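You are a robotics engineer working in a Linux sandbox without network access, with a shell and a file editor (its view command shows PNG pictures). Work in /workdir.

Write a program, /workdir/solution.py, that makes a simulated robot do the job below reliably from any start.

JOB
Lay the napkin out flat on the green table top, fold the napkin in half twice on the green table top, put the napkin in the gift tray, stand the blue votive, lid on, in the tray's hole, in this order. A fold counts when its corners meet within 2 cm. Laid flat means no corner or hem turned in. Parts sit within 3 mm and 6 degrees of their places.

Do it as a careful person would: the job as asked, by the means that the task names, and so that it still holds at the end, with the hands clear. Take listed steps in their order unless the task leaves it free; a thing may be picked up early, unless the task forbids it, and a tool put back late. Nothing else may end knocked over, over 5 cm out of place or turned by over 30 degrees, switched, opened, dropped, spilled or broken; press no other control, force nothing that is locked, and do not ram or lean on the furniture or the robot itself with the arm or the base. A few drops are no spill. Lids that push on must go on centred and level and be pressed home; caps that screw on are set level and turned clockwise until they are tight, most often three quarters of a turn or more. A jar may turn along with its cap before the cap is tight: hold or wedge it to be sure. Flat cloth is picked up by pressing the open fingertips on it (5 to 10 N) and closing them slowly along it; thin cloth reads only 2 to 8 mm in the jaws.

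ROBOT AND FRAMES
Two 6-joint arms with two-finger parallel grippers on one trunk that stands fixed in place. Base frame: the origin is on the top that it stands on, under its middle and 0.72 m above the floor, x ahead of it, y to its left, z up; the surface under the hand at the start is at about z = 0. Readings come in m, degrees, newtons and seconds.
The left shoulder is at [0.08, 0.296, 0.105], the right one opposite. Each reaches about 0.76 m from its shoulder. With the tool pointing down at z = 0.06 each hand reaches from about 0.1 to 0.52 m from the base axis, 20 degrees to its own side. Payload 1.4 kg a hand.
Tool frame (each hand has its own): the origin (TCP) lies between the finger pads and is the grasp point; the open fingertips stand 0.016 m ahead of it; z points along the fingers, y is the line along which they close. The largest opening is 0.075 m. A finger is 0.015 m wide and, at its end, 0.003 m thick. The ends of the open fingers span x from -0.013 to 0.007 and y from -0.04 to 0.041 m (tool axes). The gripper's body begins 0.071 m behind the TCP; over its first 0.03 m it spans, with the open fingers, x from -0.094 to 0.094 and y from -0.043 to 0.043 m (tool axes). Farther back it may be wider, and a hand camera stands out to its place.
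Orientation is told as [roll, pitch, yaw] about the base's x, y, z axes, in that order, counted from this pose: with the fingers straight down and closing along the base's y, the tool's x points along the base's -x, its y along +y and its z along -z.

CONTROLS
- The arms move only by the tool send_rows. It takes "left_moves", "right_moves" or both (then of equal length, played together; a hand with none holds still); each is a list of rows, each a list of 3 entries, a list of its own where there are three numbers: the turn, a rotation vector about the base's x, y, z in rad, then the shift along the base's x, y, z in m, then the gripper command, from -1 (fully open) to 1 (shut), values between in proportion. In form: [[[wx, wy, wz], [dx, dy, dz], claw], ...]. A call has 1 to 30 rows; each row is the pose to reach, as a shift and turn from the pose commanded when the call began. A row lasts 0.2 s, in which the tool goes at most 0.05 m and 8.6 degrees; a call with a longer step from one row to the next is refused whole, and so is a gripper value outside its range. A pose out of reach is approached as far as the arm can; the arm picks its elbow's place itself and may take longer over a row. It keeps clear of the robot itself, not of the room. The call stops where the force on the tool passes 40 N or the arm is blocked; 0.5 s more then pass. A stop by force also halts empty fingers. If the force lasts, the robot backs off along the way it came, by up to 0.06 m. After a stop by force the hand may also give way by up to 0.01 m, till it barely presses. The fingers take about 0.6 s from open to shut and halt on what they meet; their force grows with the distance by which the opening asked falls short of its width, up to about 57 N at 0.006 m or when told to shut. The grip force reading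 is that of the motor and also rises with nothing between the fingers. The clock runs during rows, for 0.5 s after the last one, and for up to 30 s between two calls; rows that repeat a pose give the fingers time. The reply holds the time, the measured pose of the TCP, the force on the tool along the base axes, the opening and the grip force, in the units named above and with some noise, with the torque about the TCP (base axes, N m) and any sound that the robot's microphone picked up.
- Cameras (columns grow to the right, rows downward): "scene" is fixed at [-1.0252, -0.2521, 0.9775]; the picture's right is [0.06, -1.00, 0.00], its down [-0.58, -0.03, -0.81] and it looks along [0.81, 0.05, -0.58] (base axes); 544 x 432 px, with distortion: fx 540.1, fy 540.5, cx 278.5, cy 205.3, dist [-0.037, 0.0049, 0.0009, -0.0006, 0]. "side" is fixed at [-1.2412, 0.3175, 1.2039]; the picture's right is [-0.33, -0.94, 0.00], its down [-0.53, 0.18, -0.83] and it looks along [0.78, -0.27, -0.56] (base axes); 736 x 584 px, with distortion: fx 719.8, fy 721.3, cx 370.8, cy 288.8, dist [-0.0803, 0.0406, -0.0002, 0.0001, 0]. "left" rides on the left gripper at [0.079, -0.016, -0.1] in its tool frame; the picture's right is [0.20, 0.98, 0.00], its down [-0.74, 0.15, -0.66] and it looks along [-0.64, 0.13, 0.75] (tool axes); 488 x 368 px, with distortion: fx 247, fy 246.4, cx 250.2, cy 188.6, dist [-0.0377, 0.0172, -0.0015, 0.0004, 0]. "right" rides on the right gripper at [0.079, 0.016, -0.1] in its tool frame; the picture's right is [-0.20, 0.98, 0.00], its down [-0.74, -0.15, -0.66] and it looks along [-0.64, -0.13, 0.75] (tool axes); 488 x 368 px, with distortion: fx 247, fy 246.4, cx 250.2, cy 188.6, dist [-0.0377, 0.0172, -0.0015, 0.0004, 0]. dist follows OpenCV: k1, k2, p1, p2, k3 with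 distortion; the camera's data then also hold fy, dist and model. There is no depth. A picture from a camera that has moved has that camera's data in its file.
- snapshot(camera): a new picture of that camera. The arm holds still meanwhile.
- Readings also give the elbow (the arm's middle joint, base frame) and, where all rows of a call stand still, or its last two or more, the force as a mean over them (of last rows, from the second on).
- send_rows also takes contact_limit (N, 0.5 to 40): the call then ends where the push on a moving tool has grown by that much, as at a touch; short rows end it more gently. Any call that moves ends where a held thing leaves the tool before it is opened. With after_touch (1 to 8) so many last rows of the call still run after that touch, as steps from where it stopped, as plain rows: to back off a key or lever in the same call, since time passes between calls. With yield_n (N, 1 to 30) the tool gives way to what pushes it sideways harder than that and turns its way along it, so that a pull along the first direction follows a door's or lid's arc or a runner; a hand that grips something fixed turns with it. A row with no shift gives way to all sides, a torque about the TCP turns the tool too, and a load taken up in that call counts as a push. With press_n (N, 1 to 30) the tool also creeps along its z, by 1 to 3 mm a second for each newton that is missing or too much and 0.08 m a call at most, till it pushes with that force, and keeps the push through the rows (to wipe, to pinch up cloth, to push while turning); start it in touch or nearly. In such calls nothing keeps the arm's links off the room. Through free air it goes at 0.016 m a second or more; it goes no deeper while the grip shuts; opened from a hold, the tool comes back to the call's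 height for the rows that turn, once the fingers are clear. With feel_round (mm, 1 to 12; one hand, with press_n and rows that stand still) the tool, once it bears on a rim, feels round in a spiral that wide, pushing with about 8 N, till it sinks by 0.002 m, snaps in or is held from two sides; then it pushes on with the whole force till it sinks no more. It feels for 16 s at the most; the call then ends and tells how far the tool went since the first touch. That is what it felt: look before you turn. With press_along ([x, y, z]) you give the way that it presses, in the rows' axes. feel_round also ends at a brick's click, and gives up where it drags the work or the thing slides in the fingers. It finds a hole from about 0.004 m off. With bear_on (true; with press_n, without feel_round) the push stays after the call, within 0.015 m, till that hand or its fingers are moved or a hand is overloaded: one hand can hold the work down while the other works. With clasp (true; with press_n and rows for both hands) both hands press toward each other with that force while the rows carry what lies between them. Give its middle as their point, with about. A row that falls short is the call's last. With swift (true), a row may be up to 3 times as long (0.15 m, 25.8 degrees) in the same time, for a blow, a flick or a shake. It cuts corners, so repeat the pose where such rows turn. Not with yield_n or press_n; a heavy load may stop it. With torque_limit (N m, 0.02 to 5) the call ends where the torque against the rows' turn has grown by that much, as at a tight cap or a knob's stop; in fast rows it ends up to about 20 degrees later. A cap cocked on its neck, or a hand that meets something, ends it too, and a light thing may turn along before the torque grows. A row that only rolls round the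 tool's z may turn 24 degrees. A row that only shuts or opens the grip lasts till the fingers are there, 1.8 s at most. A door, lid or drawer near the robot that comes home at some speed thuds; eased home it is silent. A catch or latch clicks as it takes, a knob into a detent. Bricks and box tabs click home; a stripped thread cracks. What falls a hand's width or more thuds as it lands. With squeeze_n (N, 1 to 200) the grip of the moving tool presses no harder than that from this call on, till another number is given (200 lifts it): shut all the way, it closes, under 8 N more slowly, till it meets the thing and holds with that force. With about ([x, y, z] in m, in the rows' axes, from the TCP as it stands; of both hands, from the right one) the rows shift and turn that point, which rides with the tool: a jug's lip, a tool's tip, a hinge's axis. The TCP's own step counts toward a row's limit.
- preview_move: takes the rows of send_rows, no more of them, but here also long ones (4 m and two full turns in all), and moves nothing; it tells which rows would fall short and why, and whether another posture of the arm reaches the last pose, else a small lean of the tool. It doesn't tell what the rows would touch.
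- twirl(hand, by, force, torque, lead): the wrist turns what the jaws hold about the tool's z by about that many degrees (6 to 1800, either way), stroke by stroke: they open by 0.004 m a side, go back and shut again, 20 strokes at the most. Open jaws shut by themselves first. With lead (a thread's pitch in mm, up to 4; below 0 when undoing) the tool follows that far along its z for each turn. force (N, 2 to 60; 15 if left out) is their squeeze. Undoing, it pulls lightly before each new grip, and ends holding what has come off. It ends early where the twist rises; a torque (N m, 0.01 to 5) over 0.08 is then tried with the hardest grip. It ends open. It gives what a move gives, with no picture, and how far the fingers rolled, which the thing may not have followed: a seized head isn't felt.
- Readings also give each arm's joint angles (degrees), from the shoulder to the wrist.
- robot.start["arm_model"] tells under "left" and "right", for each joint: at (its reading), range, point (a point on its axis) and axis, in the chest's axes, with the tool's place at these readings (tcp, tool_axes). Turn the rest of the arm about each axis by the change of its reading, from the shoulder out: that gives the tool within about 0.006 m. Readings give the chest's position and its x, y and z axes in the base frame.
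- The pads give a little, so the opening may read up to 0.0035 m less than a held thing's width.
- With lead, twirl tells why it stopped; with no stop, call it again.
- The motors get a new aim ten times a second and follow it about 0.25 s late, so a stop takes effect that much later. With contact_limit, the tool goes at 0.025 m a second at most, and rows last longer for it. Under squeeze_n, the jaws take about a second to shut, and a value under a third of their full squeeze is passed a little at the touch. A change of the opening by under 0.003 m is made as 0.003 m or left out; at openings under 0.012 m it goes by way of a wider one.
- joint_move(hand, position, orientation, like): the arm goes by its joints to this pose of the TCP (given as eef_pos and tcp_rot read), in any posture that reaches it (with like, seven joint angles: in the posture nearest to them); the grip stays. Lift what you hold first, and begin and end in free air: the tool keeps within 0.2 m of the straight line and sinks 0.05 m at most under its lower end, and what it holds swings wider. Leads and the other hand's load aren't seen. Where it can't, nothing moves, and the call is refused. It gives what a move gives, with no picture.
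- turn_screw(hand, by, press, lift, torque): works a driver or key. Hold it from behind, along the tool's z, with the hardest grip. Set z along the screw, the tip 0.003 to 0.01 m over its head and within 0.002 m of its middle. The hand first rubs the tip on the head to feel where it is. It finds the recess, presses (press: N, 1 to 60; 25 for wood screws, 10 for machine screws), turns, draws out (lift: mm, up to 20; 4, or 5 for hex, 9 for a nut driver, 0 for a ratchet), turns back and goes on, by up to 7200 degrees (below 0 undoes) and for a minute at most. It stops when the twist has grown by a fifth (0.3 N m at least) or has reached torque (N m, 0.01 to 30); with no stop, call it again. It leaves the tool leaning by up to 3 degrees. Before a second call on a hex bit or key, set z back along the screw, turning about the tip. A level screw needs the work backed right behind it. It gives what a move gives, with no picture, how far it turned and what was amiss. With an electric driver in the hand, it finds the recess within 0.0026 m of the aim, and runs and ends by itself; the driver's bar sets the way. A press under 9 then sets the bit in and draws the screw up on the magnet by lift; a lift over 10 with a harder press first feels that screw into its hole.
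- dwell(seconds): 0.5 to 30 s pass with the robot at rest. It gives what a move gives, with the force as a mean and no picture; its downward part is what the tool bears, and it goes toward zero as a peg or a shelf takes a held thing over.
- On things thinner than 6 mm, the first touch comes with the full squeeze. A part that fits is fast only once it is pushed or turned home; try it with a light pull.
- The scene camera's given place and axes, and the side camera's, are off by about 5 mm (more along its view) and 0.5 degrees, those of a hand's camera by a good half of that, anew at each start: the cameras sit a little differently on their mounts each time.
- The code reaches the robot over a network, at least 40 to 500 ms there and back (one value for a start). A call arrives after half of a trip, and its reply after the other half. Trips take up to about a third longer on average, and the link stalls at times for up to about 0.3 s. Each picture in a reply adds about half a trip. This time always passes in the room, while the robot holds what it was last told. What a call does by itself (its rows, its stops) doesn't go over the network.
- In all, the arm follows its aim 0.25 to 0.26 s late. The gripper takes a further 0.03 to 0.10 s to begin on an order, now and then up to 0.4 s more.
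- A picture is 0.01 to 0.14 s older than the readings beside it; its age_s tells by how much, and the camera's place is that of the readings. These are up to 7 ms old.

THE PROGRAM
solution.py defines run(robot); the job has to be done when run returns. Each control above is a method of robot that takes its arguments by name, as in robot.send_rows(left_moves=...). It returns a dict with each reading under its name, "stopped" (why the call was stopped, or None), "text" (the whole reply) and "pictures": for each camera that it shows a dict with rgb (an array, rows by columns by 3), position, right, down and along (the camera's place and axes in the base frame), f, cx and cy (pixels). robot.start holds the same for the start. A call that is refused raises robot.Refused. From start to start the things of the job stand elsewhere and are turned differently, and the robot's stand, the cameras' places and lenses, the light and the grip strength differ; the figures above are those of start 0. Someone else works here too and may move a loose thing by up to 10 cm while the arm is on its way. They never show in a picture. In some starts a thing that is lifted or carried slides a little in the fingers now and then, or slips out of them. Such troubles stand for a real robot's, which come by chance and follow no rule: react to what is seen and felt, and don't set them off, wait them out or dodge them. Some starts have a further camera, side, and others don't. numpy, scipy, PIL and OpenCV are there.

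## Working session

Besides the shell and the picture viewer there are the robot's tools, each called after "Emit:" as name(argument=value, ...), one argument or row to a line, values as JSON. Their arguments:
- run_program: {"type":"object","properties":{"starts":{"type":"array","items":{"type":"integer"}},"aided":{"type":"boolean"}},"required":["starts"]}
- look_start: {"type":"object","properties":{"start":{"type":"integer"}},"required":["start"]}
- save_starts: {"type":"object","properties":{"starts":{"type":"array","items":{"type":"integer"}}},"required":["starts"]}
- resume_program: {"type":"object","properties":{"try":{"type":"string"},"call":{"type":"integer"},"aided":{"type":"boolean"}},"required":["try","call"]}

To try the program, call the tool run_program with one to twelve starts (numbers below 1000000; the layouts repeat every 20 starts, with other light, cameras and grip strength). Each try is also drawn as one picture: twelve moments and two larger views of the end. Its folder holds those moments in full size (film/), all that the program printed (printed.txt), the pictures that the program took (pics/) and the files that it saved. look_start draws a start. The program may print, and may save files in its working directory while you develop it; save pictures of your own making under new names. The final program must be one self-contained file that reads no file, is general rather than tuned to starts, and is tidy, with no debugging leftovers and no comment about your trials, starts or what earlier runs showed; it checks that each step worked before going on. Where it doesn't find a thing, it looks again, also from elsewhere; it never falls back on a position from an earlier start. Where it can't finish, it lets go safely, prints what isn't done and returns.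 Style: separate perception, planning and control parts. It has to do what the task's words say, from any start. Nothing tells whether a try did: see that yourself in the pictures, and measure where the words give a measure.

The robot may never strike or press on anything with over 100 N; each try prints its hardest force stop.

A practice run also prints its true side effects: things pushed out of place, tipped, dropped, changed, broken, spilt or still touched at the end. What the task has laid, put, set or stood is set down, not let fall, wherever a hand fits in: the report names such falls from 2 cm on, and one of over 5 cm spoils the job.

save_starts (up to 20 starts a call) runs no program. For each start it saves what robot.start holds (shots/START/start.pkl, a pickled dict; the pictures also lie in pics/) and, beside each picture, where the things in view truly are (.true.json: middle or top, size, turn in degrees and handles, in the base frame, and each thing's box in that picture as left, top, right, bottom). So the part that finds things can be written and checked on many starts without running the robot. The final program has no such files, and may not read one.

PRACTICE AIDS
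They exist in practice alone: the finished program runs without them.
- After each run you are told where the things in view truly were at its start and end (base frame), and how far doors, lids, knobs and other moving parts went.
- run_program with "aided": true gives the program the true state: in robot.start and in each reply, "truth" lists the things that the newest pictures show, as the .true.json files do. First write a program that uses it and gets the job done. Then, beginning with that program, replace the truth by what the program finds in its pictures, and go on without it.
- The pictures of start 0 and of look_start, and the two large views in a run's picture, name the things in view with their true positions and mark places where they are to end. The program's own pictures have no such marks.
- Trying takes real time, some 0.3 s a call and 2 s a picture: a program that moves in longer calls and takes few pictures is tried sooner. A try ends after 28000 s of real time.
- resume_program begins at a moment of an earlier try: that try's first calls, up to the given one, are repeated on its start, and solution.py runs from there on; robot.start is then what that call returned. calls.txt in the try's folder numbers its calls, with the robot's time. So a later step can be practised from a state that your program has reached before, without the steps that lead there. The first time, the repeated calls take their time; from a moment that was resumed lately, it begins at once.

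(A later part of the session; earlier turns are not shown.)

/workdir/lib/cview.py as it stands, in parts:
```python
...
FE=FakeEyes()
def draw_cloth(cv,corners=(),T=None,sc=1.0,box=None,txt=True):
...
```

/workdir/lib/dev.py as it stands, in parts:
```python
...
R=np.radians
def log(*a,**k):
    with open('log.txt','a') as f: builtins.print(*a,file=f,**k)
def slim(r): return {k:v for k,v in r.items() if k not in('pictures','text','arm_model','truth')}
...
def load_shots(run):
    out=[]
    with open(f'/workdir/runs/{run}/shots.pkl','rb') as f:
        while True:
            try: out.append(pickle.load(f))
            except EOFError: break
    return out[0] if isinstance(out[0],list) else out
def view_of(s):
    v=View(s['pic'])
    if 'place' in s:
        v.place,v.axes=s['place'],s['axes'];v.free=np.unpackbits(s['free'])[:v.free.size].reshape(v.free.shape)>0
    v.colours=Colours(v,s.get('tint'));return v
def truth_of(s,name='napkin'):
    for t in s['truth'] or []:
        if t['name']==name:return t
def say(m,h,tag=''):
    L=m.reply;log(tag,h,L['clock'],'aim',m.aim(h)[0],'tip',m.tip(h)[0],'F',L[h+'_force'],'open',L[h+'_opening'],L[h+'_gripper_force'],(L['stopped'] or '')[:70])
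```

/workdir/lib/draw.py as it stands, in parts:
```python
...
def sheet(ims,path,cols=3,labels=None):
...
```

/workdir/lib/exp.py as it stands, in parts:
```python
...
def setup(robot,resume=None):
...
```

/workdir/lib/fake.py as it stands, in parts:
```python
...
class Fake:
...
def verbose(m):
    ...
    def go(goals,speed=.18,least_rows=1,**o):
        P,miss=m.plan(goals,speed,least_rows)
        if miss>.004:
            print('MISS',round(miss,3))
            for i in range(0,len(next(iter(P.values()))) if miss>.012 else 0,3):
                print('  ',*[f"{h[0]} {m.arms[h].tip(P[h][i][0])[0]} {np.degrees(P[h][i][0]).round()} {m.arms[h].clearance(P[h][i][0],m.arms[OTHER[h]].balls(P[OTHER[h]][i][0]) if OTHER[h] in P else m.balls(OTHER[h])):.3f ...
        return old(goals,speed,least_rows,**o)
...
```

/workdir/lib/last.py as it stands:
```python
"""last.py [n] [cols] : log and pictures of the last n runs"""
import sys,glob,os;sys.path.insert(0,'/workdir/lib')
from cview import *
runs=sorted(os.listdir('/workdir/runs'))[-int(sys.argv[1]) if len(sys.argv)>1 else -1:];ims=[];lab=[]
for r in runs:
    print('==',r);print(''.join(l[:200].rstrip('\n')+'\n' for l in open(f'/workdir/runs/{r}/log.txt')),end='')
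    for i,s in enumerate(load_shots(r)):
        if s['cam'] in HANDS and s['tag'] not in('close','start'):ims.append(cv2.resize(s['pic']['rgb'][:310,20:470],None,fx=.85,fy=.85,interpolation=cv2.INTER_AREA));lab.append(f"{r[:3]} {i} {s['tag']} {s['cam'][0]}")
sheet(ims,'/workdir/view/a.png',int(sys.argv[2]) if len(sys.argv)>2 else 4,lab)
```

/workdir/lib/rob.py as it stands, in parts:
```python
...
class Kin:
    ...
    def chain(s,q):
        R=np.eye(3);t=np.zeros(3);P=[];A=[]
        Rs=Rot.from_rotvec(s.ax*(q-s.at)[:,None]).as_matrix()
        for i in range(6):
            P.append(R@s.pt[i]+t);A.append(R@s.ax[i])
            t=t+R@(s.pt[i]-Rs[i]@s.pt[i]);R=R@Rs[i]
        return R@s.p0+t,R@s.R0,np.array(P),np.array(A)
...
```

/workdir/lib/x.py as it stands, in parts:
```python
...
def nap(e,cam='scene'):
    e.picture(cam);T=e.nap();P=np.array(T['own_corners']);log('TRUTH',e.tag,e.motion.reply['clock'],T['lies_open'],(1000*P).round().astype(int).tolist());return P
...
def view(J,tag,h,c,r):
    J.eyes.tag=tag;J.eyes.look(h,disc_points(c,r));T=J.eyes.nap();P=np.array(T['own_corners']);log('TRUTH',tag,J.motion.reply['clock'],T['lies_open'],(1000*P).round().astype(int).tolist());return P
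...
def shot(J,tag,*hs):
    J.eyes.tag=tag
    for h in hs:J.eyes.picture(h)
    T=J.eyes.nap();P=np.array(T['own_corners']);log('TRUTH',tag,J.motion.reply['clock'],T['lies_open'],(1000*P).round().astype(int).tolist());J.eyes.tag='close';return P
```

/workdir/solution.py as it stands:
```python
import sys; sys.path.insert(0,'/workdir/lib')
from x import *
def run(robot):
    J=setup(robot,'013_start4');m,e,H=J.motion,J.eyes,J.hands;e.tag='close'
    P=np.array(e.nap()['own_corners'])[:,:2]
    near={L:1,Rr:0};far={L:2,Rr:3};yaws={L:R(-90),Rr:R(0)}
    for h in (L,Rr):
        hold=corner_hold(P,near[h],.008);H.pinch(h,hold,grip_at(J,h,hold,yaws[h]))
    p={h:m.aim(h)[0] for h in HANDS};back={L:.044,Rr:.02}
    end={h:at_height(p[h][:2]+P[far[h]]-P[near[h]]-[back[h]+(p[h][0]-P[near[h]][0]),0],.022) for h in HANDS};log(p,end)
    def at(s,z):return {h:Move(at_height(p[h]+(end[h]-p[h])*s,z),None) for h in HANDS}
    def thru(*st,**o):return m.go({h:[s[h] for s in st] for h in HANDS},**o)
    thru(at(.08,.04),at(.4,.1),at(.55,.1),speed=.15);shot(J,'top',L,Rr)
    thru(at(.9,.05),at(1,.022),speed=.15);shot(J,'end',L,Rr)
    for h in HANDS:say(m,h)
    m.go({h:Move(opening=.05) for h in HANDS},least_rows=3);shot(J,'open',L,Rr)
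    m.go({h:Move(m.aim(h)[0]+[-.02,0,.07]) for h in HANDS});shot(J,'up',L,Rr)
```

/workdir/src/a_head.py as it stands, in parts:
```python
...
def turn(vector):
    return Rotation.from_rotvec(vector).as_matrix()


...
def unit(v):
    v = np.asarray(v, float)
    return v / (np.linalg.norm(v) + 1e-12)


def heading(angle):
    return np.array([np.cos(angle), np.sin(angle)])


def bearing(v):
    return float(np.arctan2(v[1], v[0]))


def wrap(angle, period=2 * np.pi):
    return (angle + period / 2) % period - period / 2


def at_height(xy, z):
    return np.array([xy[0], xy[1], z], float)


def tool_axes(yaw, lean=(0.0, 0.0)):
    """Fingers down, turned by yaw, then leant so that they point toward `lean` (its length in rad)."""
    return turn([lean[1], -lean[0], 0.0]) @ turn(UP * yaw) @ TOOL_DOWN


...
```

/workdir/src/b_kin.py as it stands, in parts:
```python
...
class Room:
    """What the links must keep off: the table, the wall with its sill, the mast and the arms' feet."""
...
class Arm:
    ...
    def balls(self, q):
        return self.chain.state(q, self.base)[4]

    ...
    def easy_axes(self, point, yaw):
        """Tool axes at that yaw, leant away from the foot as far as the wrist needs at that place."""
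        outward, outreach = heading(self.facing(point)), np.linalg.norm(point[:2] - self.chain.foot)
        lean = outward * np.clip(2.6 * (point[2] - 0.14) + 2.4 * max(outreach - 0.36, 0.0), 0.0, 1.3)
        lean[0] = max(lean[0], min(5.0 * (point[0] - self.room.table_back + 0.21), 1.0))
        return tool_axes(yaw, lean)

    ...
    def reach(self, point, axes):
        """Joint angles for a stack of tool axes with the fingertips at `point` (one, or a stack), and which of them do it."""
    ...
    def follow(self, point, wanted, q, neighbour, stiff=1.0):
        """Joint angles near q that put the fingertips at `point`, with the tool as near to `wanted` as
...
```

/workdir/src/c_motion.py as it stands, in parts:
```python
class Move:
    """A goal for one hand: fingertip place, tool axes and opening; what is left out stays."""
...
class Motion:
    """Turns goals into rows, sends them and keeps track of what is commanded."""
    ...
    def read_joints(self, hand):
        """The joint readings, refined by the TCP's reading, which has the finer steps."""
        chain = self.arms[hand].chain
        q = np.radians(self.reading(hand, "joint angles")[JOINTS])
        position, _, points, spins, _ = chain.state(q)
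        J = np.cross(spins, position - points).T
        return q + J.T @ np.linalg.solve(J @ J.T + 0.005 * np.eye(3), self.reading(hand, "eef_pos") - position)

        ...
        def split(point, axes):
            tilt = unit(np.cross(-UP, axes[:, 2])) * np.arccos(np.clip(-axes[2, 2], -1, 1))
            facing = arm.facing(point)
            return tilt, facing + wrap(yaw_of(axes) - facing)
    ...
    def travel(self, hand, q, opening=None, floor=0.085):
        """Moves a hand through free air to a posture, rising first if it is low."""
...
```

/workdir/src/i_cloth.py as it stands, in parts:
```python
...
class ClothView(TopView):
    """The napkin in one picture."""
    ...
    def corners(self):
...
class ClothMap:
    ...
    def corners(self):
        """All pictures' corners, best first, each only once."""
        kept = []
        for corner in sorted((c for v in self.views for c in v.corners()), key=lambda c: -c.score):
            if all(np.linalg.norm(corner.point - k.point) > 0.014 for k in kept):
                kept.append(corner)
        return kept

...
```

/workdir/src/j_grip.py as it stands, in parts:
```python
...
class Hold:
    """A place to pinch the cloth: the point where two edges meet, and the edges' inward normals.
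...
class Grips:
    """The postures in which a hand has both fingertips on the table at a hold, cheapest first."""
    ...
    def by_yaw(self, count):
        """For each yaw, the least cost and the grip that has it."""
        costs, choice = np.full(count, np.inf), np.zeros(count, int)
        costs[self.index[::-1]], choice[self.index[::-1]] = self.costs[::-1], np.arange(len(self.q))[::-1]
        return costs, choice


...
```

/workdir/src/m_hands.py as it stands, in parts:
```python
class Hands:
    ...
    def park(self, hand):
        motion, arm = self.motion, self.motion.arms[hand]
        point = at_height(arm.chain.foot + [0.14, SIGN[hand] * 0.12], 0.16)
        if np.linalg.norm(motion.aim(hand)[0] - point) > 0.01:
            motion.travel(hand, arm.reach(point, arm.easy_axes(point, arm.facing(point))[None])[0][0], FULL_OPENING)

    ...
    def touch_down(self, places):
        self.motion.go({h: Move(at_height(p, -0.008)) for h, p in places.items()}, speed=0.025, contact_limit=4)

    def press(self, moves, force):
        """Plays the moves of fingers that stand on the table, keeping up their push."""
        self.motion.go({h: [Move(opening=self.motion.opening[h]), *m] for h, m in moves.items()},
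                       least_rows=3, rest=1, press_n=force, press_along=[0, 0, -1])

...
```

Emit:
resume_program(
  try="014_start4",
  call=97,
  aided=true,
)

```text
start 4: the program crashed; ended at 230 s after 0 calls; force stops 0; side effects: none; picture: runs/015_start4/film.png
truly, at the start (base frame, m): napkin middle [0.128, -0.039, 0.018], its own corners [[0.075, 0.053, 0.001], [0.171, 0.023, 0.004], [0.099, -0.104, 0.029], [0.119, 0.004, 0.044]], 22% lying open; green table top top [0.199, -0.32, 0.0], turned 90.0 degrees; gift tray top [0.21, -0.707, 0.005], turned 90.0 degrees; votive candle middle [0.012, -0.444, 0.027], turned 179.0 degrees; votive lid middle [0.015, -0.761, 0.015], turned 158.0 degrees; gift tray middle [0.21, -0.67, 0.014], turned -90.0 degrees; door lever middle [0.472, 0.561, 0.301], turned to -0.0 degrees (shut 0.0, open 40.0)
truly, at the end (base frame, m): napkin middle [0.219, -0.005, 0.003], its own corners [[0.071, -0.152, 0.009], [0.065, 0.146, 0.001], [0.352, 0.15, 0.001], [0.367, -0.16, 0.004]], 92% lying open; green table top top [0.199, -0.32, 0.0], turned 90.0 degrees; gift tray top [0.21, -0.707, 0.005], turned 90.0 degrees; votive candle middle [0.012, -0.444, 0.027], turned 179.0 degrees; votive lid middle [0.015, -0.761, 0.015], turned 158.0 degrees; gift tray middle [0.21, -0.67, 0.014], turned -90.0 degrees
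truly, parts that move: door lever turns from 0 (shut) to 40 (open) degrees: -0 at the start, -0 to -0 on the way, -0 at the end
Traceback (most recent call last):
  File "solution.py", line 8, in run
    hold=corner_hold(P,near[h],.008);H.pinch(h,hold,grip_at(J,h,hold,yaws[h]))
                                                    ~~~~~~~^^^^^^^^^^^^^^^^^^
  File "/workdir/lib/x.py", line 18, in grip_at
    g=Grips(J.motion.arms[h],hold,np.array([yaw]),None);return g.q[0]
                                                               ~~~^^^
IndexError: index 0 is out of bounds for axis 0 with size 0
```

```bash
cd /workdir && python lib/last.py
```

```text
== 015_start4Traceback (most recent call last):
  File "/workdir/lib/last.py", line 6, in <module>
    print('==',r);print(''.join(l[:200].rstrip('\n')+'\n' for l in open(f'/workdir/runs/{r}/log.txt')),end='')
                                                                   ~~~~^^^^^^^^^^^^^^^^^^^^^^^^^^^^^^
FileNotFoundError: [Errno 2] No such file or directory: '/workdir/runs/015_start4/log.txt'
```

View /workdir/view/a.png

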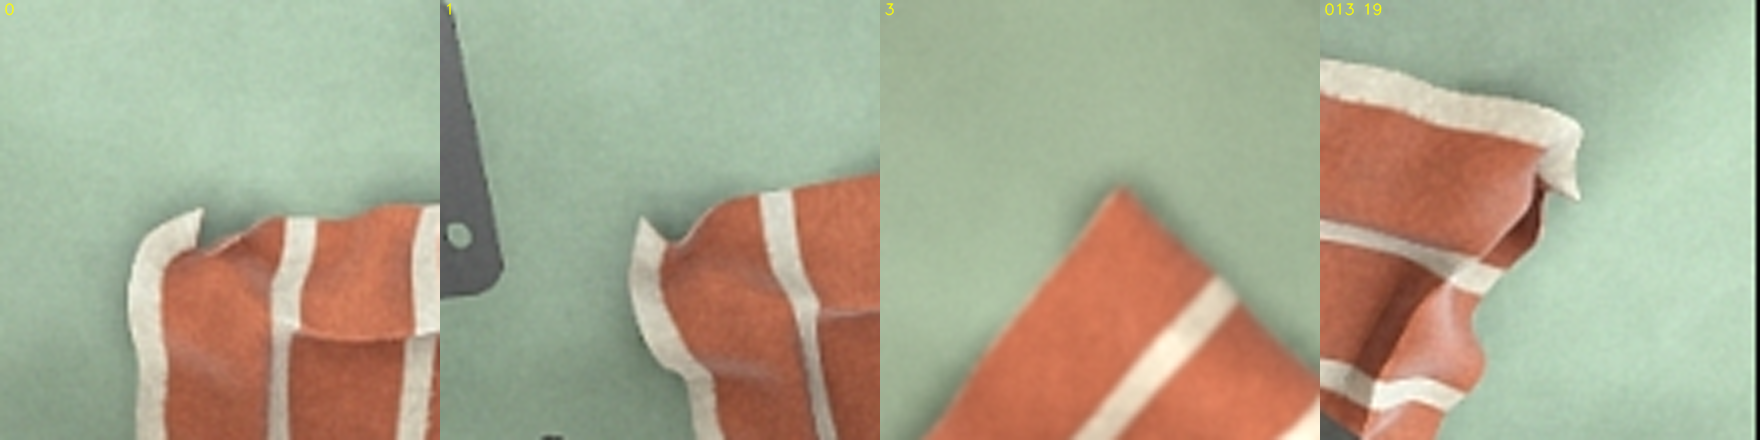

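```bash
cd /workdir && cat > /tmp/w/g.py <<'E'
import sys;sys.path.insert(0,'/workdir/lib')
from x import *
from fake import *
m=Motion(Fake(4),MODEL);room=Room(.446,[a.chain.foot for a in m.arms.values()])
for a in m.arms.values():a.room=room
for h,pt,inw in((L,(.062,.15),-45),(L,(.075,.15),-45),(L,(.36,.15),-135),(L,(.34,.15),-135),(Rr,(.36,.15),-135),(Rr,(.21,.15),-45),(L,(.21,-.15),45)):
    g=Grips(m.arms[h],Hold(np.array(pt),R(inw),0),YAWS);c,ch=g.by_yaw(24)
    print(h,pt,' '.join(f"{int(round(np.degrees(wrap(y))))}:{np.degrees(np.arcsin(g.axes[k][2,0])):.0f}" for y,k,cc in zip(YAWS,ch,c) if np.isfinite(cc)))
E
python /tmp/w/g.py
```

```text
left (0.062, 0.15) 0:0 15:0 30:8 165:0 -180:-8 -165:-16 -150:-16 -135:-8 -120:0 -60:8 -45:0 -30:0 -15:0
left (0.075, 0.15) 0:0 15:0 30:8 45:8 165:0 -180:-8 -165:-8 -150:-8 -135:-8 -120:0 -75:16 -60:8 -45:0 -30:0 -15:0
left (0.36, 0.15) 0:-38 15:-38 30:-38 45:-38 60:-45 -165:31 -150:31 -135:31 -120:24 -105:31 -60:-45 -45:-38 -30:-38 -15:-38
left (0.34, 0.15) 0:-31 15:-31 30:-31 45:-31 60:-31 -165:24 -150:24 -135:16 -120:8 -105:16 -90:31 -60:-31 -45:-31 -30:-31 -15:-31
right (0.36, 0.15) 0:-31 15:-38 30:-38 45:-38 60:-45 75:-45 165:31 -15:-38
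right (0.21, 0.15) 0:0 15:0 30:0 45:0 60:-8 75:-8 90:-8 105:-8 120:0 135:0 150:0 165:0 -180:0 -165:24 -45:0 -30:0 -15:0
left (0.21, -0.15) 0:0 15:0 30:0 45:0 165:24 -180:0 -165:0 -150:0 -135:0 -120:0 -105:-8 -90:-8 -75:-8 -60:-8 -45:0 -30:0 -15:0
```

```bash
cd /workdir && sed -i 's/yaws={L:R(-90)/yaws={L:R(-120)/' solution.py
```

```text
(no output)
```

Emit:
resume_program(
  try="014_start4",
  call=97,
  aided=true,
)

```text
start 4: the program ran to its end; ended at 265 s after 22 calls; force stops 0; side effects: none; picture: runs/016_start4/film.png
truly, at the start (base frame, m): napkin middle [0.128, -0.039, 0.018], its own corners [[0.075, 0.053, 0.001], [0.171, 0.023, 0.004], [0.099, -0.104, 0.029], [0.119, 0.004, 0.044]], 22% lying open; green table top top [0.199, -0.32, 0.0], turned 90.0 degrees; gift tray top [0.21, -0.707, 0.005], turned 90.0 degrees; votive candle middle [0.012, -0.444, 0.027], turned 179.0 degrees; votive lid middle [0.015, -0.761, 0.015], turned 158.0 degrees; gift tray middle [0.21, -0.67, 0.014], turned -90.0 degrees; door lever middle [0.472, 0.561, 0.301], turned to -0.0 degrees (shut 0.0, open 40.0)
truly, at the end (base frame, m): napkin middle [0.313, -0.004, 0.005], its own corners [[0.342, -0.141, 0.003], [0.3, 0.14, 0.007], [0.349, 0.148, 0.001], [0.384, -0.158, 0.004]], 41% lying open; gift tray top [0.21, -0.707, 0.005], turned 90.0 degrees; votive candle middle [0.012, -0.444, 0.027], turned 179.0 degrees; votive lid middle [0.015, -0.761, 0.015], turned 158.0 degrees
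truly, parts that move: door lever turns from 0 (shut) to 40 (open) degrees: -0 at the start, -0 to -0 on the way, -0 at the end
```

```bash
cd /workdir && python lib/last.py
```

```text
== 016_start4
   close left [0. 0.] None
   touch {'left': 4.5}
  pinch left 240.5 [0.065 0.146] lean -0 rel 14 tip [0.101 0.127 0.004] 0.0018 OK
   close right [0. 0.] None
   touch {'right': 5.1}
  pinch right 250.8 [ 0.071 -0.152] lean -0 rel 45 tip [ 0.075 -0.115  0.005] 0.0052 OK
{'left': array([0.101, 0.127, 0.004]), 'right': array([ 0.075, -0.115,  0.005])} {'left': array([0.308, 0.131, 0.022]), 'right': array([ 0.347, -0.123,  0.022])}
TRUTH top 253.3 0.51 [[215, -125, 80], [203, 134, 93], [349, 151, 1], [368, -157, 4]]
TRUTH end 257.1 0.4 [[346, -131, 6], [297, 135, 16], [349, 148, 1], [384, -158, 4]]
 left 257.1 aim [0.308 0.131 0.022] tip [0.307 0.13  0.024] F [-1.8, 0.8, -0.7] open 0.0018 54.5 
 right 257.1 aim [ 0.347 -0.123  0.023] tip [ 0.352 -0.113  0.021] F [0.9, 0.0, 1.6] open 0.0016 54.3 
TRUTH open 260.3 0.41 [[342, -141, 3], [300, 140, 7], [349, 148, 1], [384, -158, 4]]
TRUTH up 263.6 0.41 [[342, -141, 3], [300, 140, 7], [349, 148, 1], [384, -158, 4]]
```

View /workdir/view/a.png

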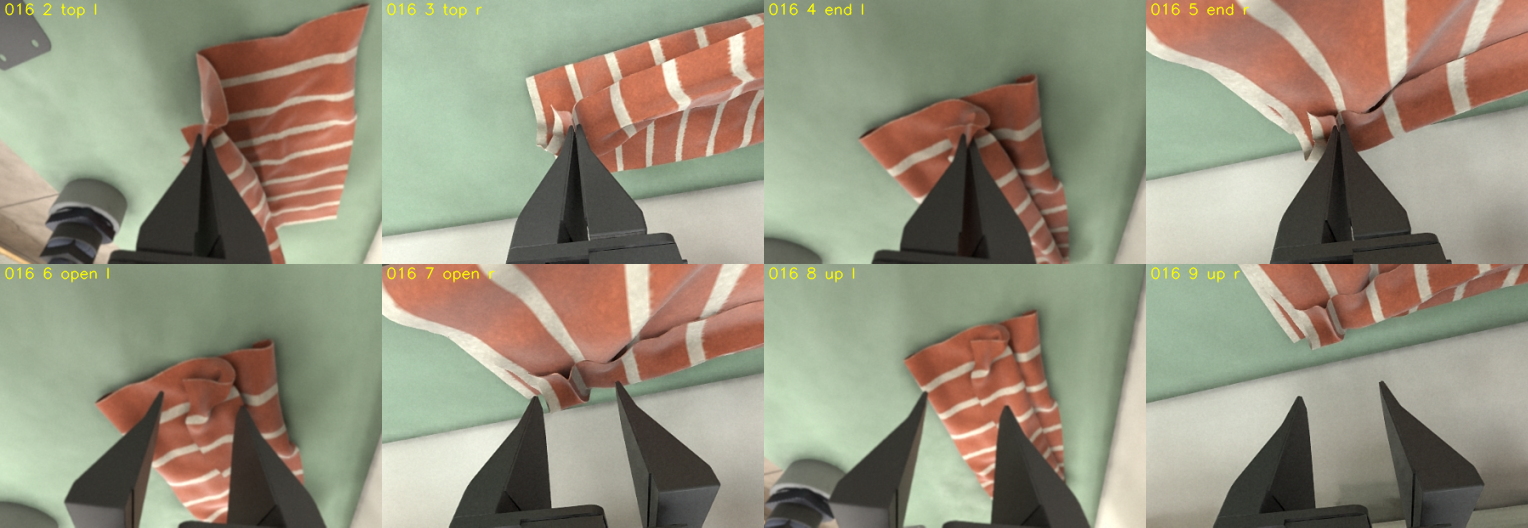

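```bash
cd /workdir
cat >> lib/x.py <<'E'
def post(J,h,p,ax):
    q,ok=J.motion.arms[h].reach(at_height(p,.004),ax[None]);assert ok[0],(h,p);return q[0]
def iron(J,h,corner,inw,yaw,depth=.05,force=3):
    m,H=J.motion,J.hands;a=corner+depth*heading(inw);ax=tool_axes(yaw);q=post(J,h,a,ax)
    above,_=m.arms[h].follow(at_height(a,.08),ax,q,m.balls(OTHER[h]));m.travel(h,above,0.0,floor=.07)
    m.go({h:Move(at_height(a,.012),ax)},speed=.12);H.touch_down({h:a});z=m.aim(h)[0][2]
    H.press({h:[Move(at_height(a-s*.0375*heading(inw),z),opening=.075*s) for s in(.33,.66,1)]},force);say(m,h,'ironed')
    m.go({h:Move(m.aim(h)[0]+UP*.08)},speed=.15)
def mid_pinch(J,pts,axs,opening=.036,force=6):
    m,H=J.motion,J.hands
    for h in pts:
        q=post(J,h,pts[h],axs[h]);above,miss=m.arms[h].follow(at_height(pts[h],.08),axs[h],q,m.balls(OTHER[h]));m.travel(h,above,opening,floor=.07)
    m.go({h:Move(at_height(pts[h],.014),axs[h]) for h in pts},speed=.12)
    for h in pts:H.touch_down({h:pts[h]})
    H.press({h:[Move(opening=opening/2),Move(opening=0)] for h in pts},force)
    for h in pts:say(m,h,'pinched')
E
cat > solution.py <<'E'
import sys; sys.path.insert(0,'/workdir/lib')
from x import *
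def run(robot):
    J=setup(robot,'013_start4');m,e,H=J.motion,J.eyes,J.hands;e.tag='close'
    P=np.array(e.nap()['own_corners'])[:,:2]
    H.park(L)
    iron(J,Rr,P[0],R(45),R(-45));P=shot(J,'iron',Rr)[:,:2]
    a,b=(P[1]+P[2])/2,(P[0]+P[3])/2;d=unit(a-b);pts={L:a-.018*d,Rr:b+.018*d};line=bearing(d)
    yaws={L:line-np.pi,Rr:line}
    mid_pinch(J,pts,{h:tool_axes(yaws[h]) for h in HANDS})
    c0=(pts[L]+pts[Rr])/2;half=np.linalg.norm(pts[L]-pts[Rr])/2
    def at(c,z,sw,lean=0):
        out={}
        for h in HANDS:
            p=at_height(c+SIGN[h]*half*heading(line+sw),z);ax=m.arms[h].easy_axes(p,yaws[h]+sw)
            t=heading(line+sw-np.pi/2)*lean;out[h]=Move(p,turn([t[1],-t[0],0])@ax)
        return out
    def thru(*st,**o):return m.go({h:[s[h] for s in st] for h in HANDS},**o)
    sw=R(150)-line;back=heading(line+sw-np.pi/2);c1=np.array([.19,.0])
    thru(at(c0,.15,0),speed=.12);shot(J,'top',L,Rr)
    thru(at(c1+.1*back,.15,sw),speed=.15)
    thru(at(c1+.07*back,.12,sw),at(c1+.01*back,.03,sw,.4),at(c1,.014,sw,.55),speed=.15);shot(J,'end',L,Rr)
    for h in HANDS:say(m,h);log(m.aim(h)[1][:,2])
    m.go({h:Move(m.aim(h)[0]-at_height(back*.012,0),opening=.024) for h in HANDS},least_rows=4)
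    m.go({h:Move(m.aim(h)[0]+at_height(-back*.03,.06)) for h in HANDS})
    H.park(L);view(J,'a',Rr,c1+.07*back,.17)
E
cat > /tmp/w/f.py <<'E'
import sys;sys.path.insert(0,'/workdir/lib');sys.path.insert(0,'/workdir')
import os;os.chdir('/tmp/w')
from x import *
import x,exp,dev
from fake import *
for f in('log.txt','shots.pkl'):
    if os.path.exists(f):os.remove(f)
import solution
S=load_shots(sys.argv[1])[int(sys.argv[2]) if len(sys.argv)>2 else -1]
F=Fake(int(sys.argv[1].split('start')[1])%20);F.start=dict(F.start,**S['state'],truth=S['truth']);F.r=slim(F.start)
F.m.reply=F.start;F.q={h:F.m.read_joints(h) for h in HANDS}
old=F.snapshot;F.snapshot=lambda camera:dict(old(camera),truth=S['truth'])
os_=solution.setup
def su(*a,**k):
    J=os_(*a,**k);verbose(J.motion);J.eyes.calibration.fit=lambda:None;return J
solution.setup=su
try:solution.run(F)
finally:print(open('log.txt').read())
E
python /tmp/w/f.py 014_start4 | cut -c1-220
```

```text
   touch {'right': 4.0}
ironed right 245.2 aim [ 0.08  -0.143  0.004] tip [ 0.08  -0.143  0.004] F [0.4, -0.1, 0.0] open 0.075 0.1 
TRUTH iron 246.5 0.92 [[71, -152, 9], [65, 146, 1], [352, 150, 1], [367, -160, 4]]
   touch {'left': 0.8}
   touch {'right': 0.8}
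pinched left 262.7 aim [0.209 0.13  0.001] tip [0.209 0.13  0.001] F [-1.2, -1.5, 0.0] open 0.0015 0.1 
pinched right 262.7 aim [ 0.218 -0.138  0.001] tip [ 0.218 -0.138  0.001] F [0.4, -0.1, 0.0] open 0.0015 0.1 
Traceback (most recent call last):
  File "/tmp/w/f.py", line 17, in <module>
    try:solution.run(F)
        ~~~~~~~~~~~~^^^
  File "/workdir/solution.py", line 20, in run
    thru(at(c0,.15,0),speed=.12);shot(J,'top',L,Rr)
                                 ~~~~^^^^^^^^^^^^^^
  File "/workdir/lib/x.py", line 23, in shot
    for h in hs:J.eyes.picture(h)
                ~~~~~~~~~~~~~~^^^
  File "/workdir/lib/dev.py", line 13, in picture
    r=s.motion.robot.snapshot(camera=c);s.truth=r.get('truth');return s._prepare(c,r['pictures'][c])
                                                                      ~~~~~~~~~~^^^^^^^^^^^^^^^^^^^^
  File "/workdir/lib/dev.py", line 15, in _prepare
    v=super()._prepare(c,p)
  File "/workdir/src/h_eyes.py", line 27, in _prepare
    self.calibration.add_picture(camera, q, opening, view, view.colours)
    ~~~~~~~~~~~~~~~~~~~~~~~~~~~~^^^^^^^^^^^^^^^^^^^^^^^^^^^^^^^^^^^^^^^^
  File "/workdir/src/g_calib.py", line 49, in add_picture
    weakest = min(own, key=lambda s: s["weight"])
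  File "/workdir/src/g_calib.py", line 49, in <lambda>
    weakest = min(own, key=lambda s: s["weight"])
                                     ~^^^^^^^^^^
KeyError: 'weight'
```

```bash
cd /workdir && sed -i 's/J.eyes.calibration.fit=lambda:None/J.eyes.calibration.fit=lambda:None;J.eyes.calibration.KEPT=999/' /tmp/w/f.py && python /tmp/w/f.py 014_start4 | cut -c1-220 | tail -22
```

```text
   touch {'right': 4.0}
ironed right 245.2 aim [ 0.08  -0.143  0.004] tip [ 0.08  -0.143  0.004] F [0.4, -0.1, 0.0] open 0.075 0.1 
TRUTH iron 246.5 0.92 [[71, -152, 9], [65, 146, 1], [352, 150, 1], [367, -160, 4]]
   touch {'left': 0.8}
   touch {'right': 0.8}
pinched left 262.7 aim [0.209 0.13  0.001] tip [0.209 0.13  0.001] F [-1.2, -1.5, 0.0] open 0.0015 0.1 
pinched right 262.7 aim [ 0.218 -0.138  0.001] tip [ 0.218 -0.138  0.001] F [0.4, -0.1, 0.0] open 0.0015 0.1 
TRUTH top 264.8 0.92 [[71, -152, 9], [65, 146, 1], [352, 150, 1], [367, -160, 4]]
TRUTH end 272.0 0.92 [[71, -152, 9], [65, 146, 1], [352, 150, 1], [367, -160, 4]]
 left 272.0 aim [0.074 0.067 0.014] tip [0.074 0.067 0.014] F [-1.2, -1.5, 0.0] open 0.0015 0.1 
[-0.132 -0.192 -0.973]
 right 272.0 aim [ 0.306 -0.067  0.014] tip [ 0.306 -0.067  0.014] F [0.4, -0.1, 0.0] open 0.0015 0.1 
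[ 0.568  0.39  -0.725]
TRUTH a 280.6 0.92 [[71, -152, 9], [65, 146, 1], [352, 150, 1], [367, -160, 4]]
```

```bash
cd /workdir && sed -i 's/sw=R(150)-line/sw=R(138)-line/; s/c1=np.array(\[.19,.0\])/c1=np.array([.205,.0])/' solution.py && python /tmp/w/f.py 014_start4 | cut -c1-220 | tail -7
```

```text
TRUTH end 271.2 0.92 [[71, -152, 9], [65, 146, 1], [352, 150, 1], [367, -160, 4]]
 left 271.2 aim [0.105 0.09  0.014] tip [0.105 0.09  0.014] F [-1.2, -1.5, 0.0] open 0.0015 0.1 
[ 0.197  0.275 -0.941]
 right 271.2 aim [ 0.305 -0.09   0.014] tip [ 0.305 -0.09   0.014] F [0.4, -0.1, 0.0] open 0.0015 0.1 
[ 0.543  0.442 -0.714]
TRUTH a 280.2 0.92 [[71, -152, 9], [65, 146, 1], [352, 150, 1], [367, -160, 4]]
```

Emit:
resume_program(
  try="014_start4",
  call=97,
  aided=true,
)

```text
start 4: the program ran to its end; ended at 294 s after 25 calls; force stops 0; side effects: none; picture: runs/017_start4/film.png
truly, at the start (base frame, m): napkin middle [0.128, -0.039, 0.018], its own corners [[0.075, 0.053, 0.001], [0.171, 0.023, 0.004], [0.099, -0.104, 0.029], [0.119, 0.004, 0.044]], 22% lying open; green table top top [0.199, -0.32, 0.0], turned 90.0 degrees; gift tray top [0.21, -0.707, 0.005], turned 90.0 degrees; votive candle middle [0.012, -0.444, 0.027], turned 179.0 degrees; votive lid middle [0.015, -0.761, 0.015], turned 158.0 degrees; gift tray middle [0.21, -0.67, 0.014], turned -90.0 degrees; door lever middle [0.472, 0.561, 0.301], turned to -0.0 degrees (shut 0.0, open 40.0)
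truly, at the end (base frame, m): napkin middle [0.242, 0.038, 0.008], its own corners [[0.368, -0.044, 0.002], [0.151, 0.163, 0.001], [0.192, 0.179, 0.001], [0.386, -0.04, 0.001]], 35% lying open; gift tray top [0.21, -0.707, 0.005], turned 90.0 degrees; votive candle middle [0.012, -0.444, 0.027], turned 179.0 degrees; votive lid middle [0.015, -0.761, 0.015], turned 158.0 degrees; door lever middle [0.472, 0.561, 0.301], turned to -0.0 degrees (shut 0.0, open 40.0)
truly, parts that move: door lever turns from 0 (shut) to 40 (open) degrees: -0 at the start, -0 to -0 on the way, -0 at the end
```

```bash
cd /workdir && python lib/last.py 1 3
```

```text
== 017_start4
   touch {'right': 4.4}
   ! send_rows 247.3  ["right hand out of reach, approached as far as the arm can: row 12 (row 12: the arm would meet the robot's body; short by 0.002 m and 1.0 degrees)"]
ironed right 247.3 aim [ 0.088 -0.133  0.005] tip [ 0.088 -0.133  0.005] F [2.5, -3.3, 12.3] open 0.0748 0.1 
TRUTH iron 248.9 0.93 [[39, -182, 12], [37, 119, 1], [321, 123, 1], [347, -182, 4]]
   touch {'left': 3.2}
   touch {'right': 3.6}
pinched left 270.5 aim [0.179 0.107 0.003] tip [0.179 0.107 0.003] F [0.0, -2.3, 7.8] open 0.0016 53.4 
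pinched right 270.5 aim [ 0.192 -0.174  0.003] tip [ 0.192 -0.174  0.003] F [-0.7, 0.5, 5.1] open 0.0016 53.9 
TRUTH top 272.9 0.18 [[173, -178, 4], [193, 121, 12], [231, 123, 1], [209, -190, 5]]
TRUTH end 281.4 0.35 [[367, -44, 3], [151, 163, 1], [192, 179, 1], [386, -40, 1]]
 left 281.4 aim [0.106 0.09  0.014] tip [0.107 0.088 0.011] F [0.4, 2.0, -1.2] open 0.0016 53.8 
[ 0.202  0.292 -0.935]
 right 281.4 aim [ 0.304 -0.089  0.014] tip [ 0.303 -0.089  0.011] F [-0.2, 0.9, 0.6] open 0.0016 54.1 
[ 0.539  0.448 -0.714]
TRUTH a 293.5 0.35 [[368, -44, 2], [151, 163, 1], [192, 179, 1], [386, -40, 1]]
```

View /workdir/view/a.png

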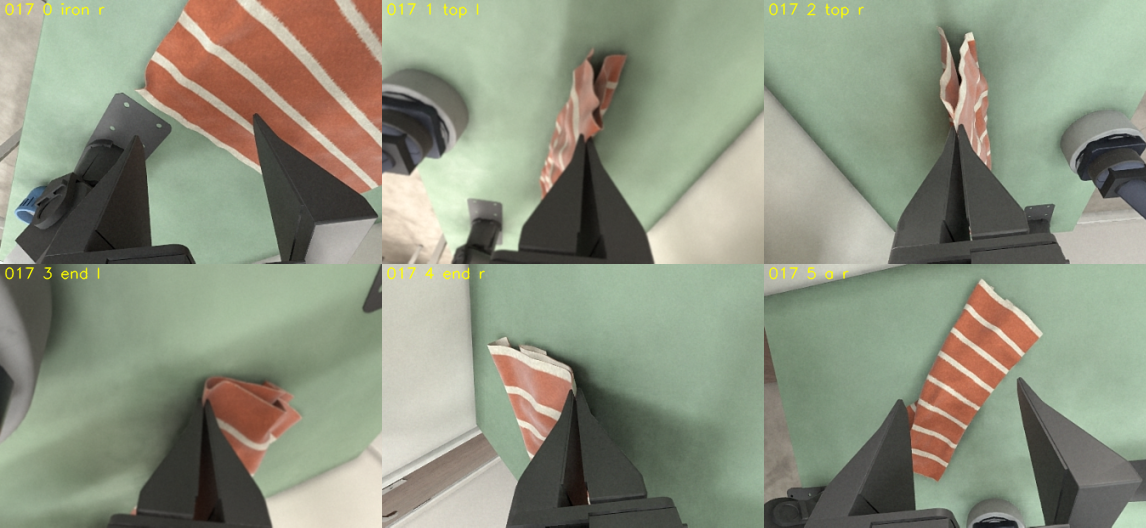

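```bash
cd /workdir && cat > solution.py <<'E'
import sys; sys.path.insert(0,'/workdir/lib')
from x import *
def run(robot):
    J=setup(robot,'013_start4');m,e,H=J.motion,J.eyes,J.hands;e.tag='close'
    P=np.array(e.nap()['own_corners'])[:,:2]
    a,b=(P[1]+P[2])/2,(P[0]+P[3])/2;d=unit(a-b);pts={L:a-.018*d,Rr:b+.018*d};line=bearing(d)
    yaws={L:line-np.pi,Rr:line}
    mid_pinch(J,pts,{h:tool_axes(yaws[h]) for h in HANDS})
    c0=(pts[L]+pts[Rr])/2;half=np.linalg.norm(pts[L]-pts[Rr])/2
    def at(c,z,sw=0,lean=0):
        out={}
        for h in HANDS:
            p=at_height(c+SIGN[h]*half*heading(line+sw),z);ax=m.arms[h].easy_axes(p,yaws[h]+sw)
            if lean:ax=tool_axes(yaws[h]+sw,heading(line+sw-np.pi/2)*lean)
            out[h]=Move(p,ax)
        return out
    def thru(*st,**o):return m.go({h:[s[h] for s in st] for h in HANDS},**o)
    sw=R(90)-line;X=lambda x:np.array([x,0.])
    thru(at(c0,.1),at(X(.25),.17,sw),at(X(.335),.17,sw),speed=.15);shot(J,'top',L,Rr)
    thru(at(X(.32),.15,sw),at(X(.17),.03,sw,.5),at(X(.145),.014,sw,.6),speed=.15);shot(J,'end',L,Rr)
    for h in HANDS:say(m,h);log(m.aim(h)[1][:,2])
    m.go({h:Move(m.aim(h)[0]-[.012,0,0],opening=.024) for h in HANDS},least_rows=4)
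    m.go({h:Move(m.aim(h)[0]+[-.03,0,.06]) for h in HANDS})
    H.park(L);P=view(J,'a',Rr,X(.21),.17)
    view(J,'a',Rr,[.21,.1],.09)
E
python /tmp/w/f.py 014_start4 | cut -c1-220 | tail -12
```

```text
   touch {'right': 0.8}
pinched left 244.9 aim [0.209 0.13  0.001] tip [0.209 0.13  0.001] F [-1.2, -1.5, 0.0] open 0.0015 0.1 
pinched right 244.9 aim [ 0.218 -0.138  0.001] tip [ 0.218 -0.138  0.001] F [0.4, -0.1, 0.0] open 0.0015 0.1 
TRUTH top 247.8 0.92 [[71, -152, 9], [65, 146, 1], [352, 150, 1], [367, -160, 4]]
TRUTH end 250.7 0.92 [[71, -152, 9], [65, 146, 1], [352, 150, 1], [367, -160, 4]]
 left 250.7 aim [0.145 0.134 0.014] tip [0.145 0.134 0.014] F [-1.2, -1.5, 0.0] open 0.0015 0.1 
[ 0.438  0.162 -0.884]
 right 250.7 aim [ 0.145 -0.134  0.014] tip [ 0.145 -0.134  0.014] F [0.4, -0.1, 0.0] open 0.0015 0.1 
[ 0.115  0.175 -0.978]
TRUTH a 260.9 0.92 [[71, -152, 9], [65, 146, 1], [352, 150, 1], [367, -160, 4]]
TRUTH a 262.6 0.92 [[71, -152, 9], [65, 146, 1], [352, 150, 1], [367, -160, 4]]
```

Emit:
resume_program(
  try="014_start4",
  call=97,
  aided=true,
)

```text
start 4: the program ran to its end; ended at 277 s after 19 calls; force stops 0; side effects: none; picture: runs/018_start4/film.png
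truly, at the start (base frame, m): napkin middle [0.128, -0.039, 0.018], its own corners [[0.075, 0.053, 0.001], [0.171, 0.023, 0.004], [0.099, -0.104, 0.029], [0.119, 0.004, 0.044]], 22% lying open; green table top top [0.199, -0.32, 0.0], turned 90.0 degrees; gift tray top [0.21, -0.707, 0.005], turned 90.0 degrees; votive candle middle [0.012, -0.444, 0.027], turned 179.0 degrees; votive lid middle [0.015, -0.761, 0.015], turned 158.0 degrees; gift tray middle [0.21, -0.67, 0.014], turned -90.0 degrees; door lever middle [0.472, 0.561, 0.301], turned to -0.0 degrees (shut 0.0, open 40.0)
truly, at the end (base frame, m): napkin middle [0.23, -0.002, 0.004], its own corners [[0.296, -0.152, 0.003], [0.294, 0.156, 0.001], [0.319, 0.15, 0.001], [0.296, -0.164, 0.008]], 51% lying open; gift tray top [0.21, -0.707, 0.005], turned 90.0 degrees; votive candle middle [0.012, -0.444, 0.027], turned 179.0 degrees; votive lid middle [0.015, -0.761, 0.015], turned 158.0 degrees; door lever middle [0.472, 0.561, 0.301], turned to -0.0 degrees (shut 0.0, open 40.0)
truly, parts that move: door lever turns from 0 (shut) to 40 (open) degrees: -0 at the start, -0 to -0 on the way, -0 at the end
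```

```bash
cd /workdir && python lib/last.py 1 3
```

```text
== 018_start4
   touch {'left': 2.6}
   touch {'right': 2.6}
pinched left 249.5 aim [0.21  0.134 0.002] tip [0.21  0.134 0.002] F [0.4, -1.4, 6.0] open 0.0016 53.0 
pinched right 249.5 aim [ 0.218 -0.14   0.002] tip [ 0.218 -0.14   0.002] F [1.0, 1.1, 7.4] open 0.0016 53.8 
TRUTH top 253.0 0.12 [[327, -146, 23], [337, 152, 33], [334, 153, 17], [350, -159, 28]]
   ! send_rows 257.7  ['left hand out of reach, approached as far as the arm can: row 10 (row 10: the arm would meet the other arm; short by 0.004 m and 1.0 degrees)']
   go: fell short {'left': array([0.162, 0.132, 0.022]), 'right': array([ 0.157, -0.131,  0.02 ])}
TRUTH end 257.7 0.5 [[294, -153, 2], [293, 157, 1], [319, 150, 1], [294, -164, 5]]
 left 257.7 aim [0.163 0.133 0.022] tip [0.163 0.133 0.022] F [-0.4, 2.0, -0.3] open 0.0016 53.2 
[ 0.446  0.081 -0.891]
 right 257.7 aim [ 0.157 -0.131  0.019] tip [ 0.157 -0.131  0.019] F [0.1, -2.4, -2.3] open 0.0016 54.2 
[ 0.195  0.184 -0.963]
TRUTH a 273.2 0.51 [[296, -152, 3], [294, 156, 1], [319, 150, 1], [296, -164, 8]]
TRUTH a 276.2 0.51 [[296, -152, 3], [294, 156, 1], [319, 150, 1], [296, -164, 8]]
```

View /workdir/view/a.png

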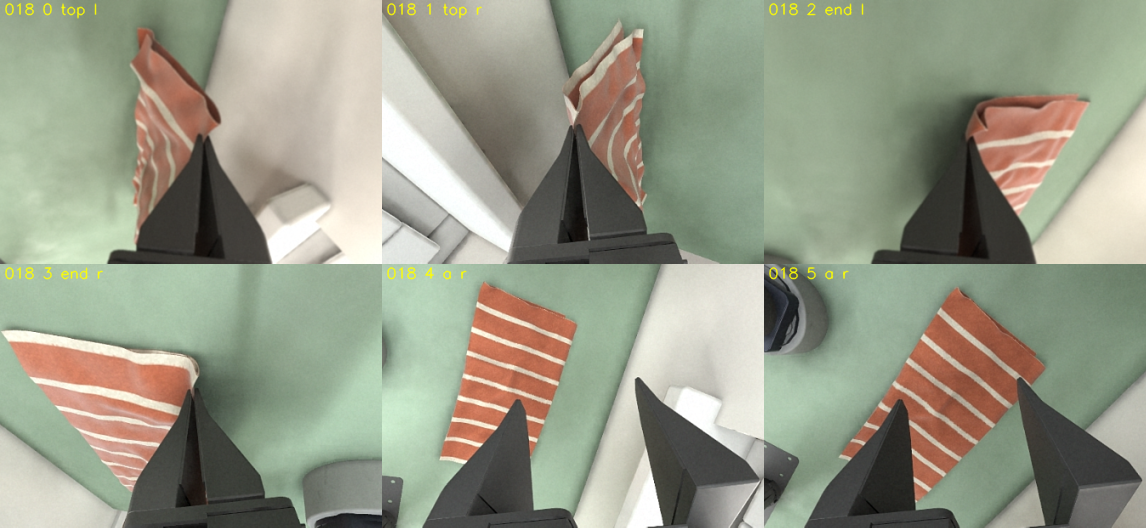

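```bash
cd /workdir && cat > lib/tv.py <<'E'
"""tv.py run:index ... : rectified top views with the true corners"""
import sys;sys.path.insert(0,'/workdir/lib')
from cview import *
import os
ims=[];lab=[];sc=float(os.environ.get('SC',1.3));box=eval(os.environ.get('BOX','[.03,.41,-.2,.2]'))
for a in sys.argv[1:]:
    r,ii=a.split(':');r=[x for x in sorted(os.listdir('/workdir/runs')) if x.startswith(r)][0];S=load_shots(r)
    for i in ii.split(','):
        s=S[int(i)];cv=ClothView(view_of(s),[(box[0]+box[1])/2,(box[2]+box[3])/2],max(box[1]-box[0],box[3]-box[2])/2+.01,FE.open_table)
        ims.append(draw_cloth(cv,cv.corners(),truth_of(s),sc=sc,box=box));lab.append(f'{r[:3]} {i}')
sheet(ims,'/workdir/view/a.png',int(os.environ.get('COLS',3)),lab)
E
python lib/tv.py 014:4,2 018:4
```

```text
(no output)
```

View /workdir/view/a.png

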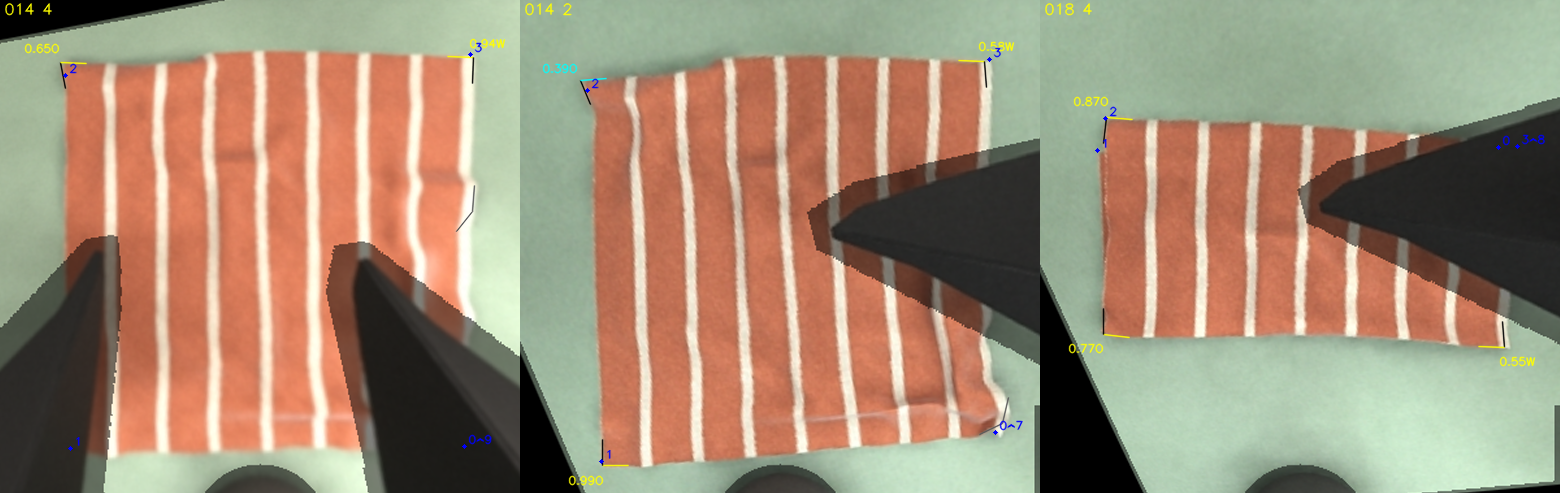

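```bash
cd /workdir && cat > /tmp/w/sz.py <<'E'
import sys,os;sys.path.insert(0,'/workdir/lib')
from cview import *
import json,glob
print(open(glob.glob('/workdir/shots/4/pics/*scene*.true.json')[0]).read()[:600])
for r in sorted(os.listdir('/workdir/runs')):
    try:S=load_shots(r)
    except Exception:continue
    D=[]
    for s in S:
        T=truth_of(s) if isinstance(s,dict) and 'truth' in s else None
        if T and 'own_corners' in T:P=np.array(T['own_corners']);D.append(np.linalg.norm(P-np.roll(P,-1,0),axis=1))
    if D and np.max(D)>.27:print(r,np.max(D,0))
E
python /tmp/w/sz.py
```

```text
{"time_s": 0.0, "things": [{"name": "napkin", "centre": [0.128, -0.039, 0.018], "corners": [[0.067, 0.048, 0.037], [0.117, -0.156, 0.013], [0.178, -0.146, 0.018], [0.123, 0.072, 0.006]], "top_z": 0.054, "own_corners": [[0.075, 0.053, 0.001], [0.171, 0.023, 0.004], [0.099, -0.104, 0.029], [0.119, 0.004, 0.044]], "lies_open": 0.22, "box": [186, 219, 264, 250]}, {"name": "green table top", "top": [0.199, -0.32, 0.0], "size": [1.36, 0.487], "yaw": 90.0}, {"name": "gift tray", "top": [0.21, -0.707, 0.005], "size": [0.202, 0.196], "yaw": 90.0}, {"name": "votive candle", "centre": [0.012, -0.444, 0.0
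005_start0 [0.294 0.128 0.194 0.239]
009_start3 [0.206 0.255 0.281 0.151]
009_start5 [0.257 0.196 0.273 0.135]
013_start0 [0.252 0.296 0.209 0.264]
013_start1 [0.295 0.312 0.304 0.237]
013_start2 [0.259 0.269 0.255 0.278]
013_start4 [0.284 0.281 0.309 0.302]
013_start5 [0.206 0.308 0.237 0.193]
014_start4 [0.302 0.287 0.31  0.296]
016_start4 [0.298 0.287 0.31  0.299]
017_start4 [0.301 0.284 0.314 0.308]
018_start4 [0.31  0.027 0.315 0.029]
```

```bash
cd /workdir && cat > /tmp/w/sz2.py <<'E'
import sys,os;sys.path.insert(0,'/workdir/lib')
from cview import *
for r in ['013_start%d'%k for k in range(6)]+['014_start4']:
    out=[]
    for s in load_shots(r):
        T=truth_of(s)
        if s['cam'] in HANDS and s['tag']!='close' and T and T['lies_open']>.3:
            cv=ClothView(view_of(s),[.21,0],.25,FE.open_table);per=[]
            inner=ndimage.binary_erosion(cv.cloth,iterations=3)
            d=ndimage.distance_transform_edt(inner)
            for y,x in itertools.product(range(0,500,25),repeat=2):
                if d[y,x]>48:
                    yy,xx=np.mgrid[-48:49,-48:49];w=np.clip(1-(yy**2+xx**2)/48**2,0,1);p=cv.red[y-48:y+49,x-48:x+49];p=(p-np.average(p,weights=w))*w
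                    F=np.abs(np.fft.rfft2(p,(1024,1024)));k=np.unravel_index(F.argmax(),F.shape);f=np.hypot(wrap(k[0],1024),k[1])/1024
                    if F.max()/np.abs(p).sum()>.72:per.append(1/f)
            if len(per)>2:out.append(round(float(np.median(per)),1))
    print(r,out)
E
python /tmp/w/sz2.py
```

```text
013_start0 []
013_start1 []
013_start2 []
013_start3 []
013_start4 []
013_start5 []
014_start4 []
```

```bash
cd /workdir && sed -i 's/>.72:per/>.6:per/' /tmp/w/sz2.py && python /tmp/w/sz2.py
```

```text
013_start0 [37.8, 38.0, 37.6, 38.0, 33.8, 37.2, 37.9]
013_start1 [38.0, 38.6, 37.9, 37.9, 36.6, 37.9, 37.9, 39.4]
013_start2 [37.8, 35.9, 37.5, 36.2, 36.8, 38.0, 38.9, 38.0]
013_start3 [39.0, 39.7, 39.0]
013_start4 [39.4, 39.4, 37.9, 37.9, 37.8, 37.8]
013_start5 [39.7, 39.7, 38.4]
014_start4 [35.9, 35.3, 37.9, 39.4, 39.4]
```

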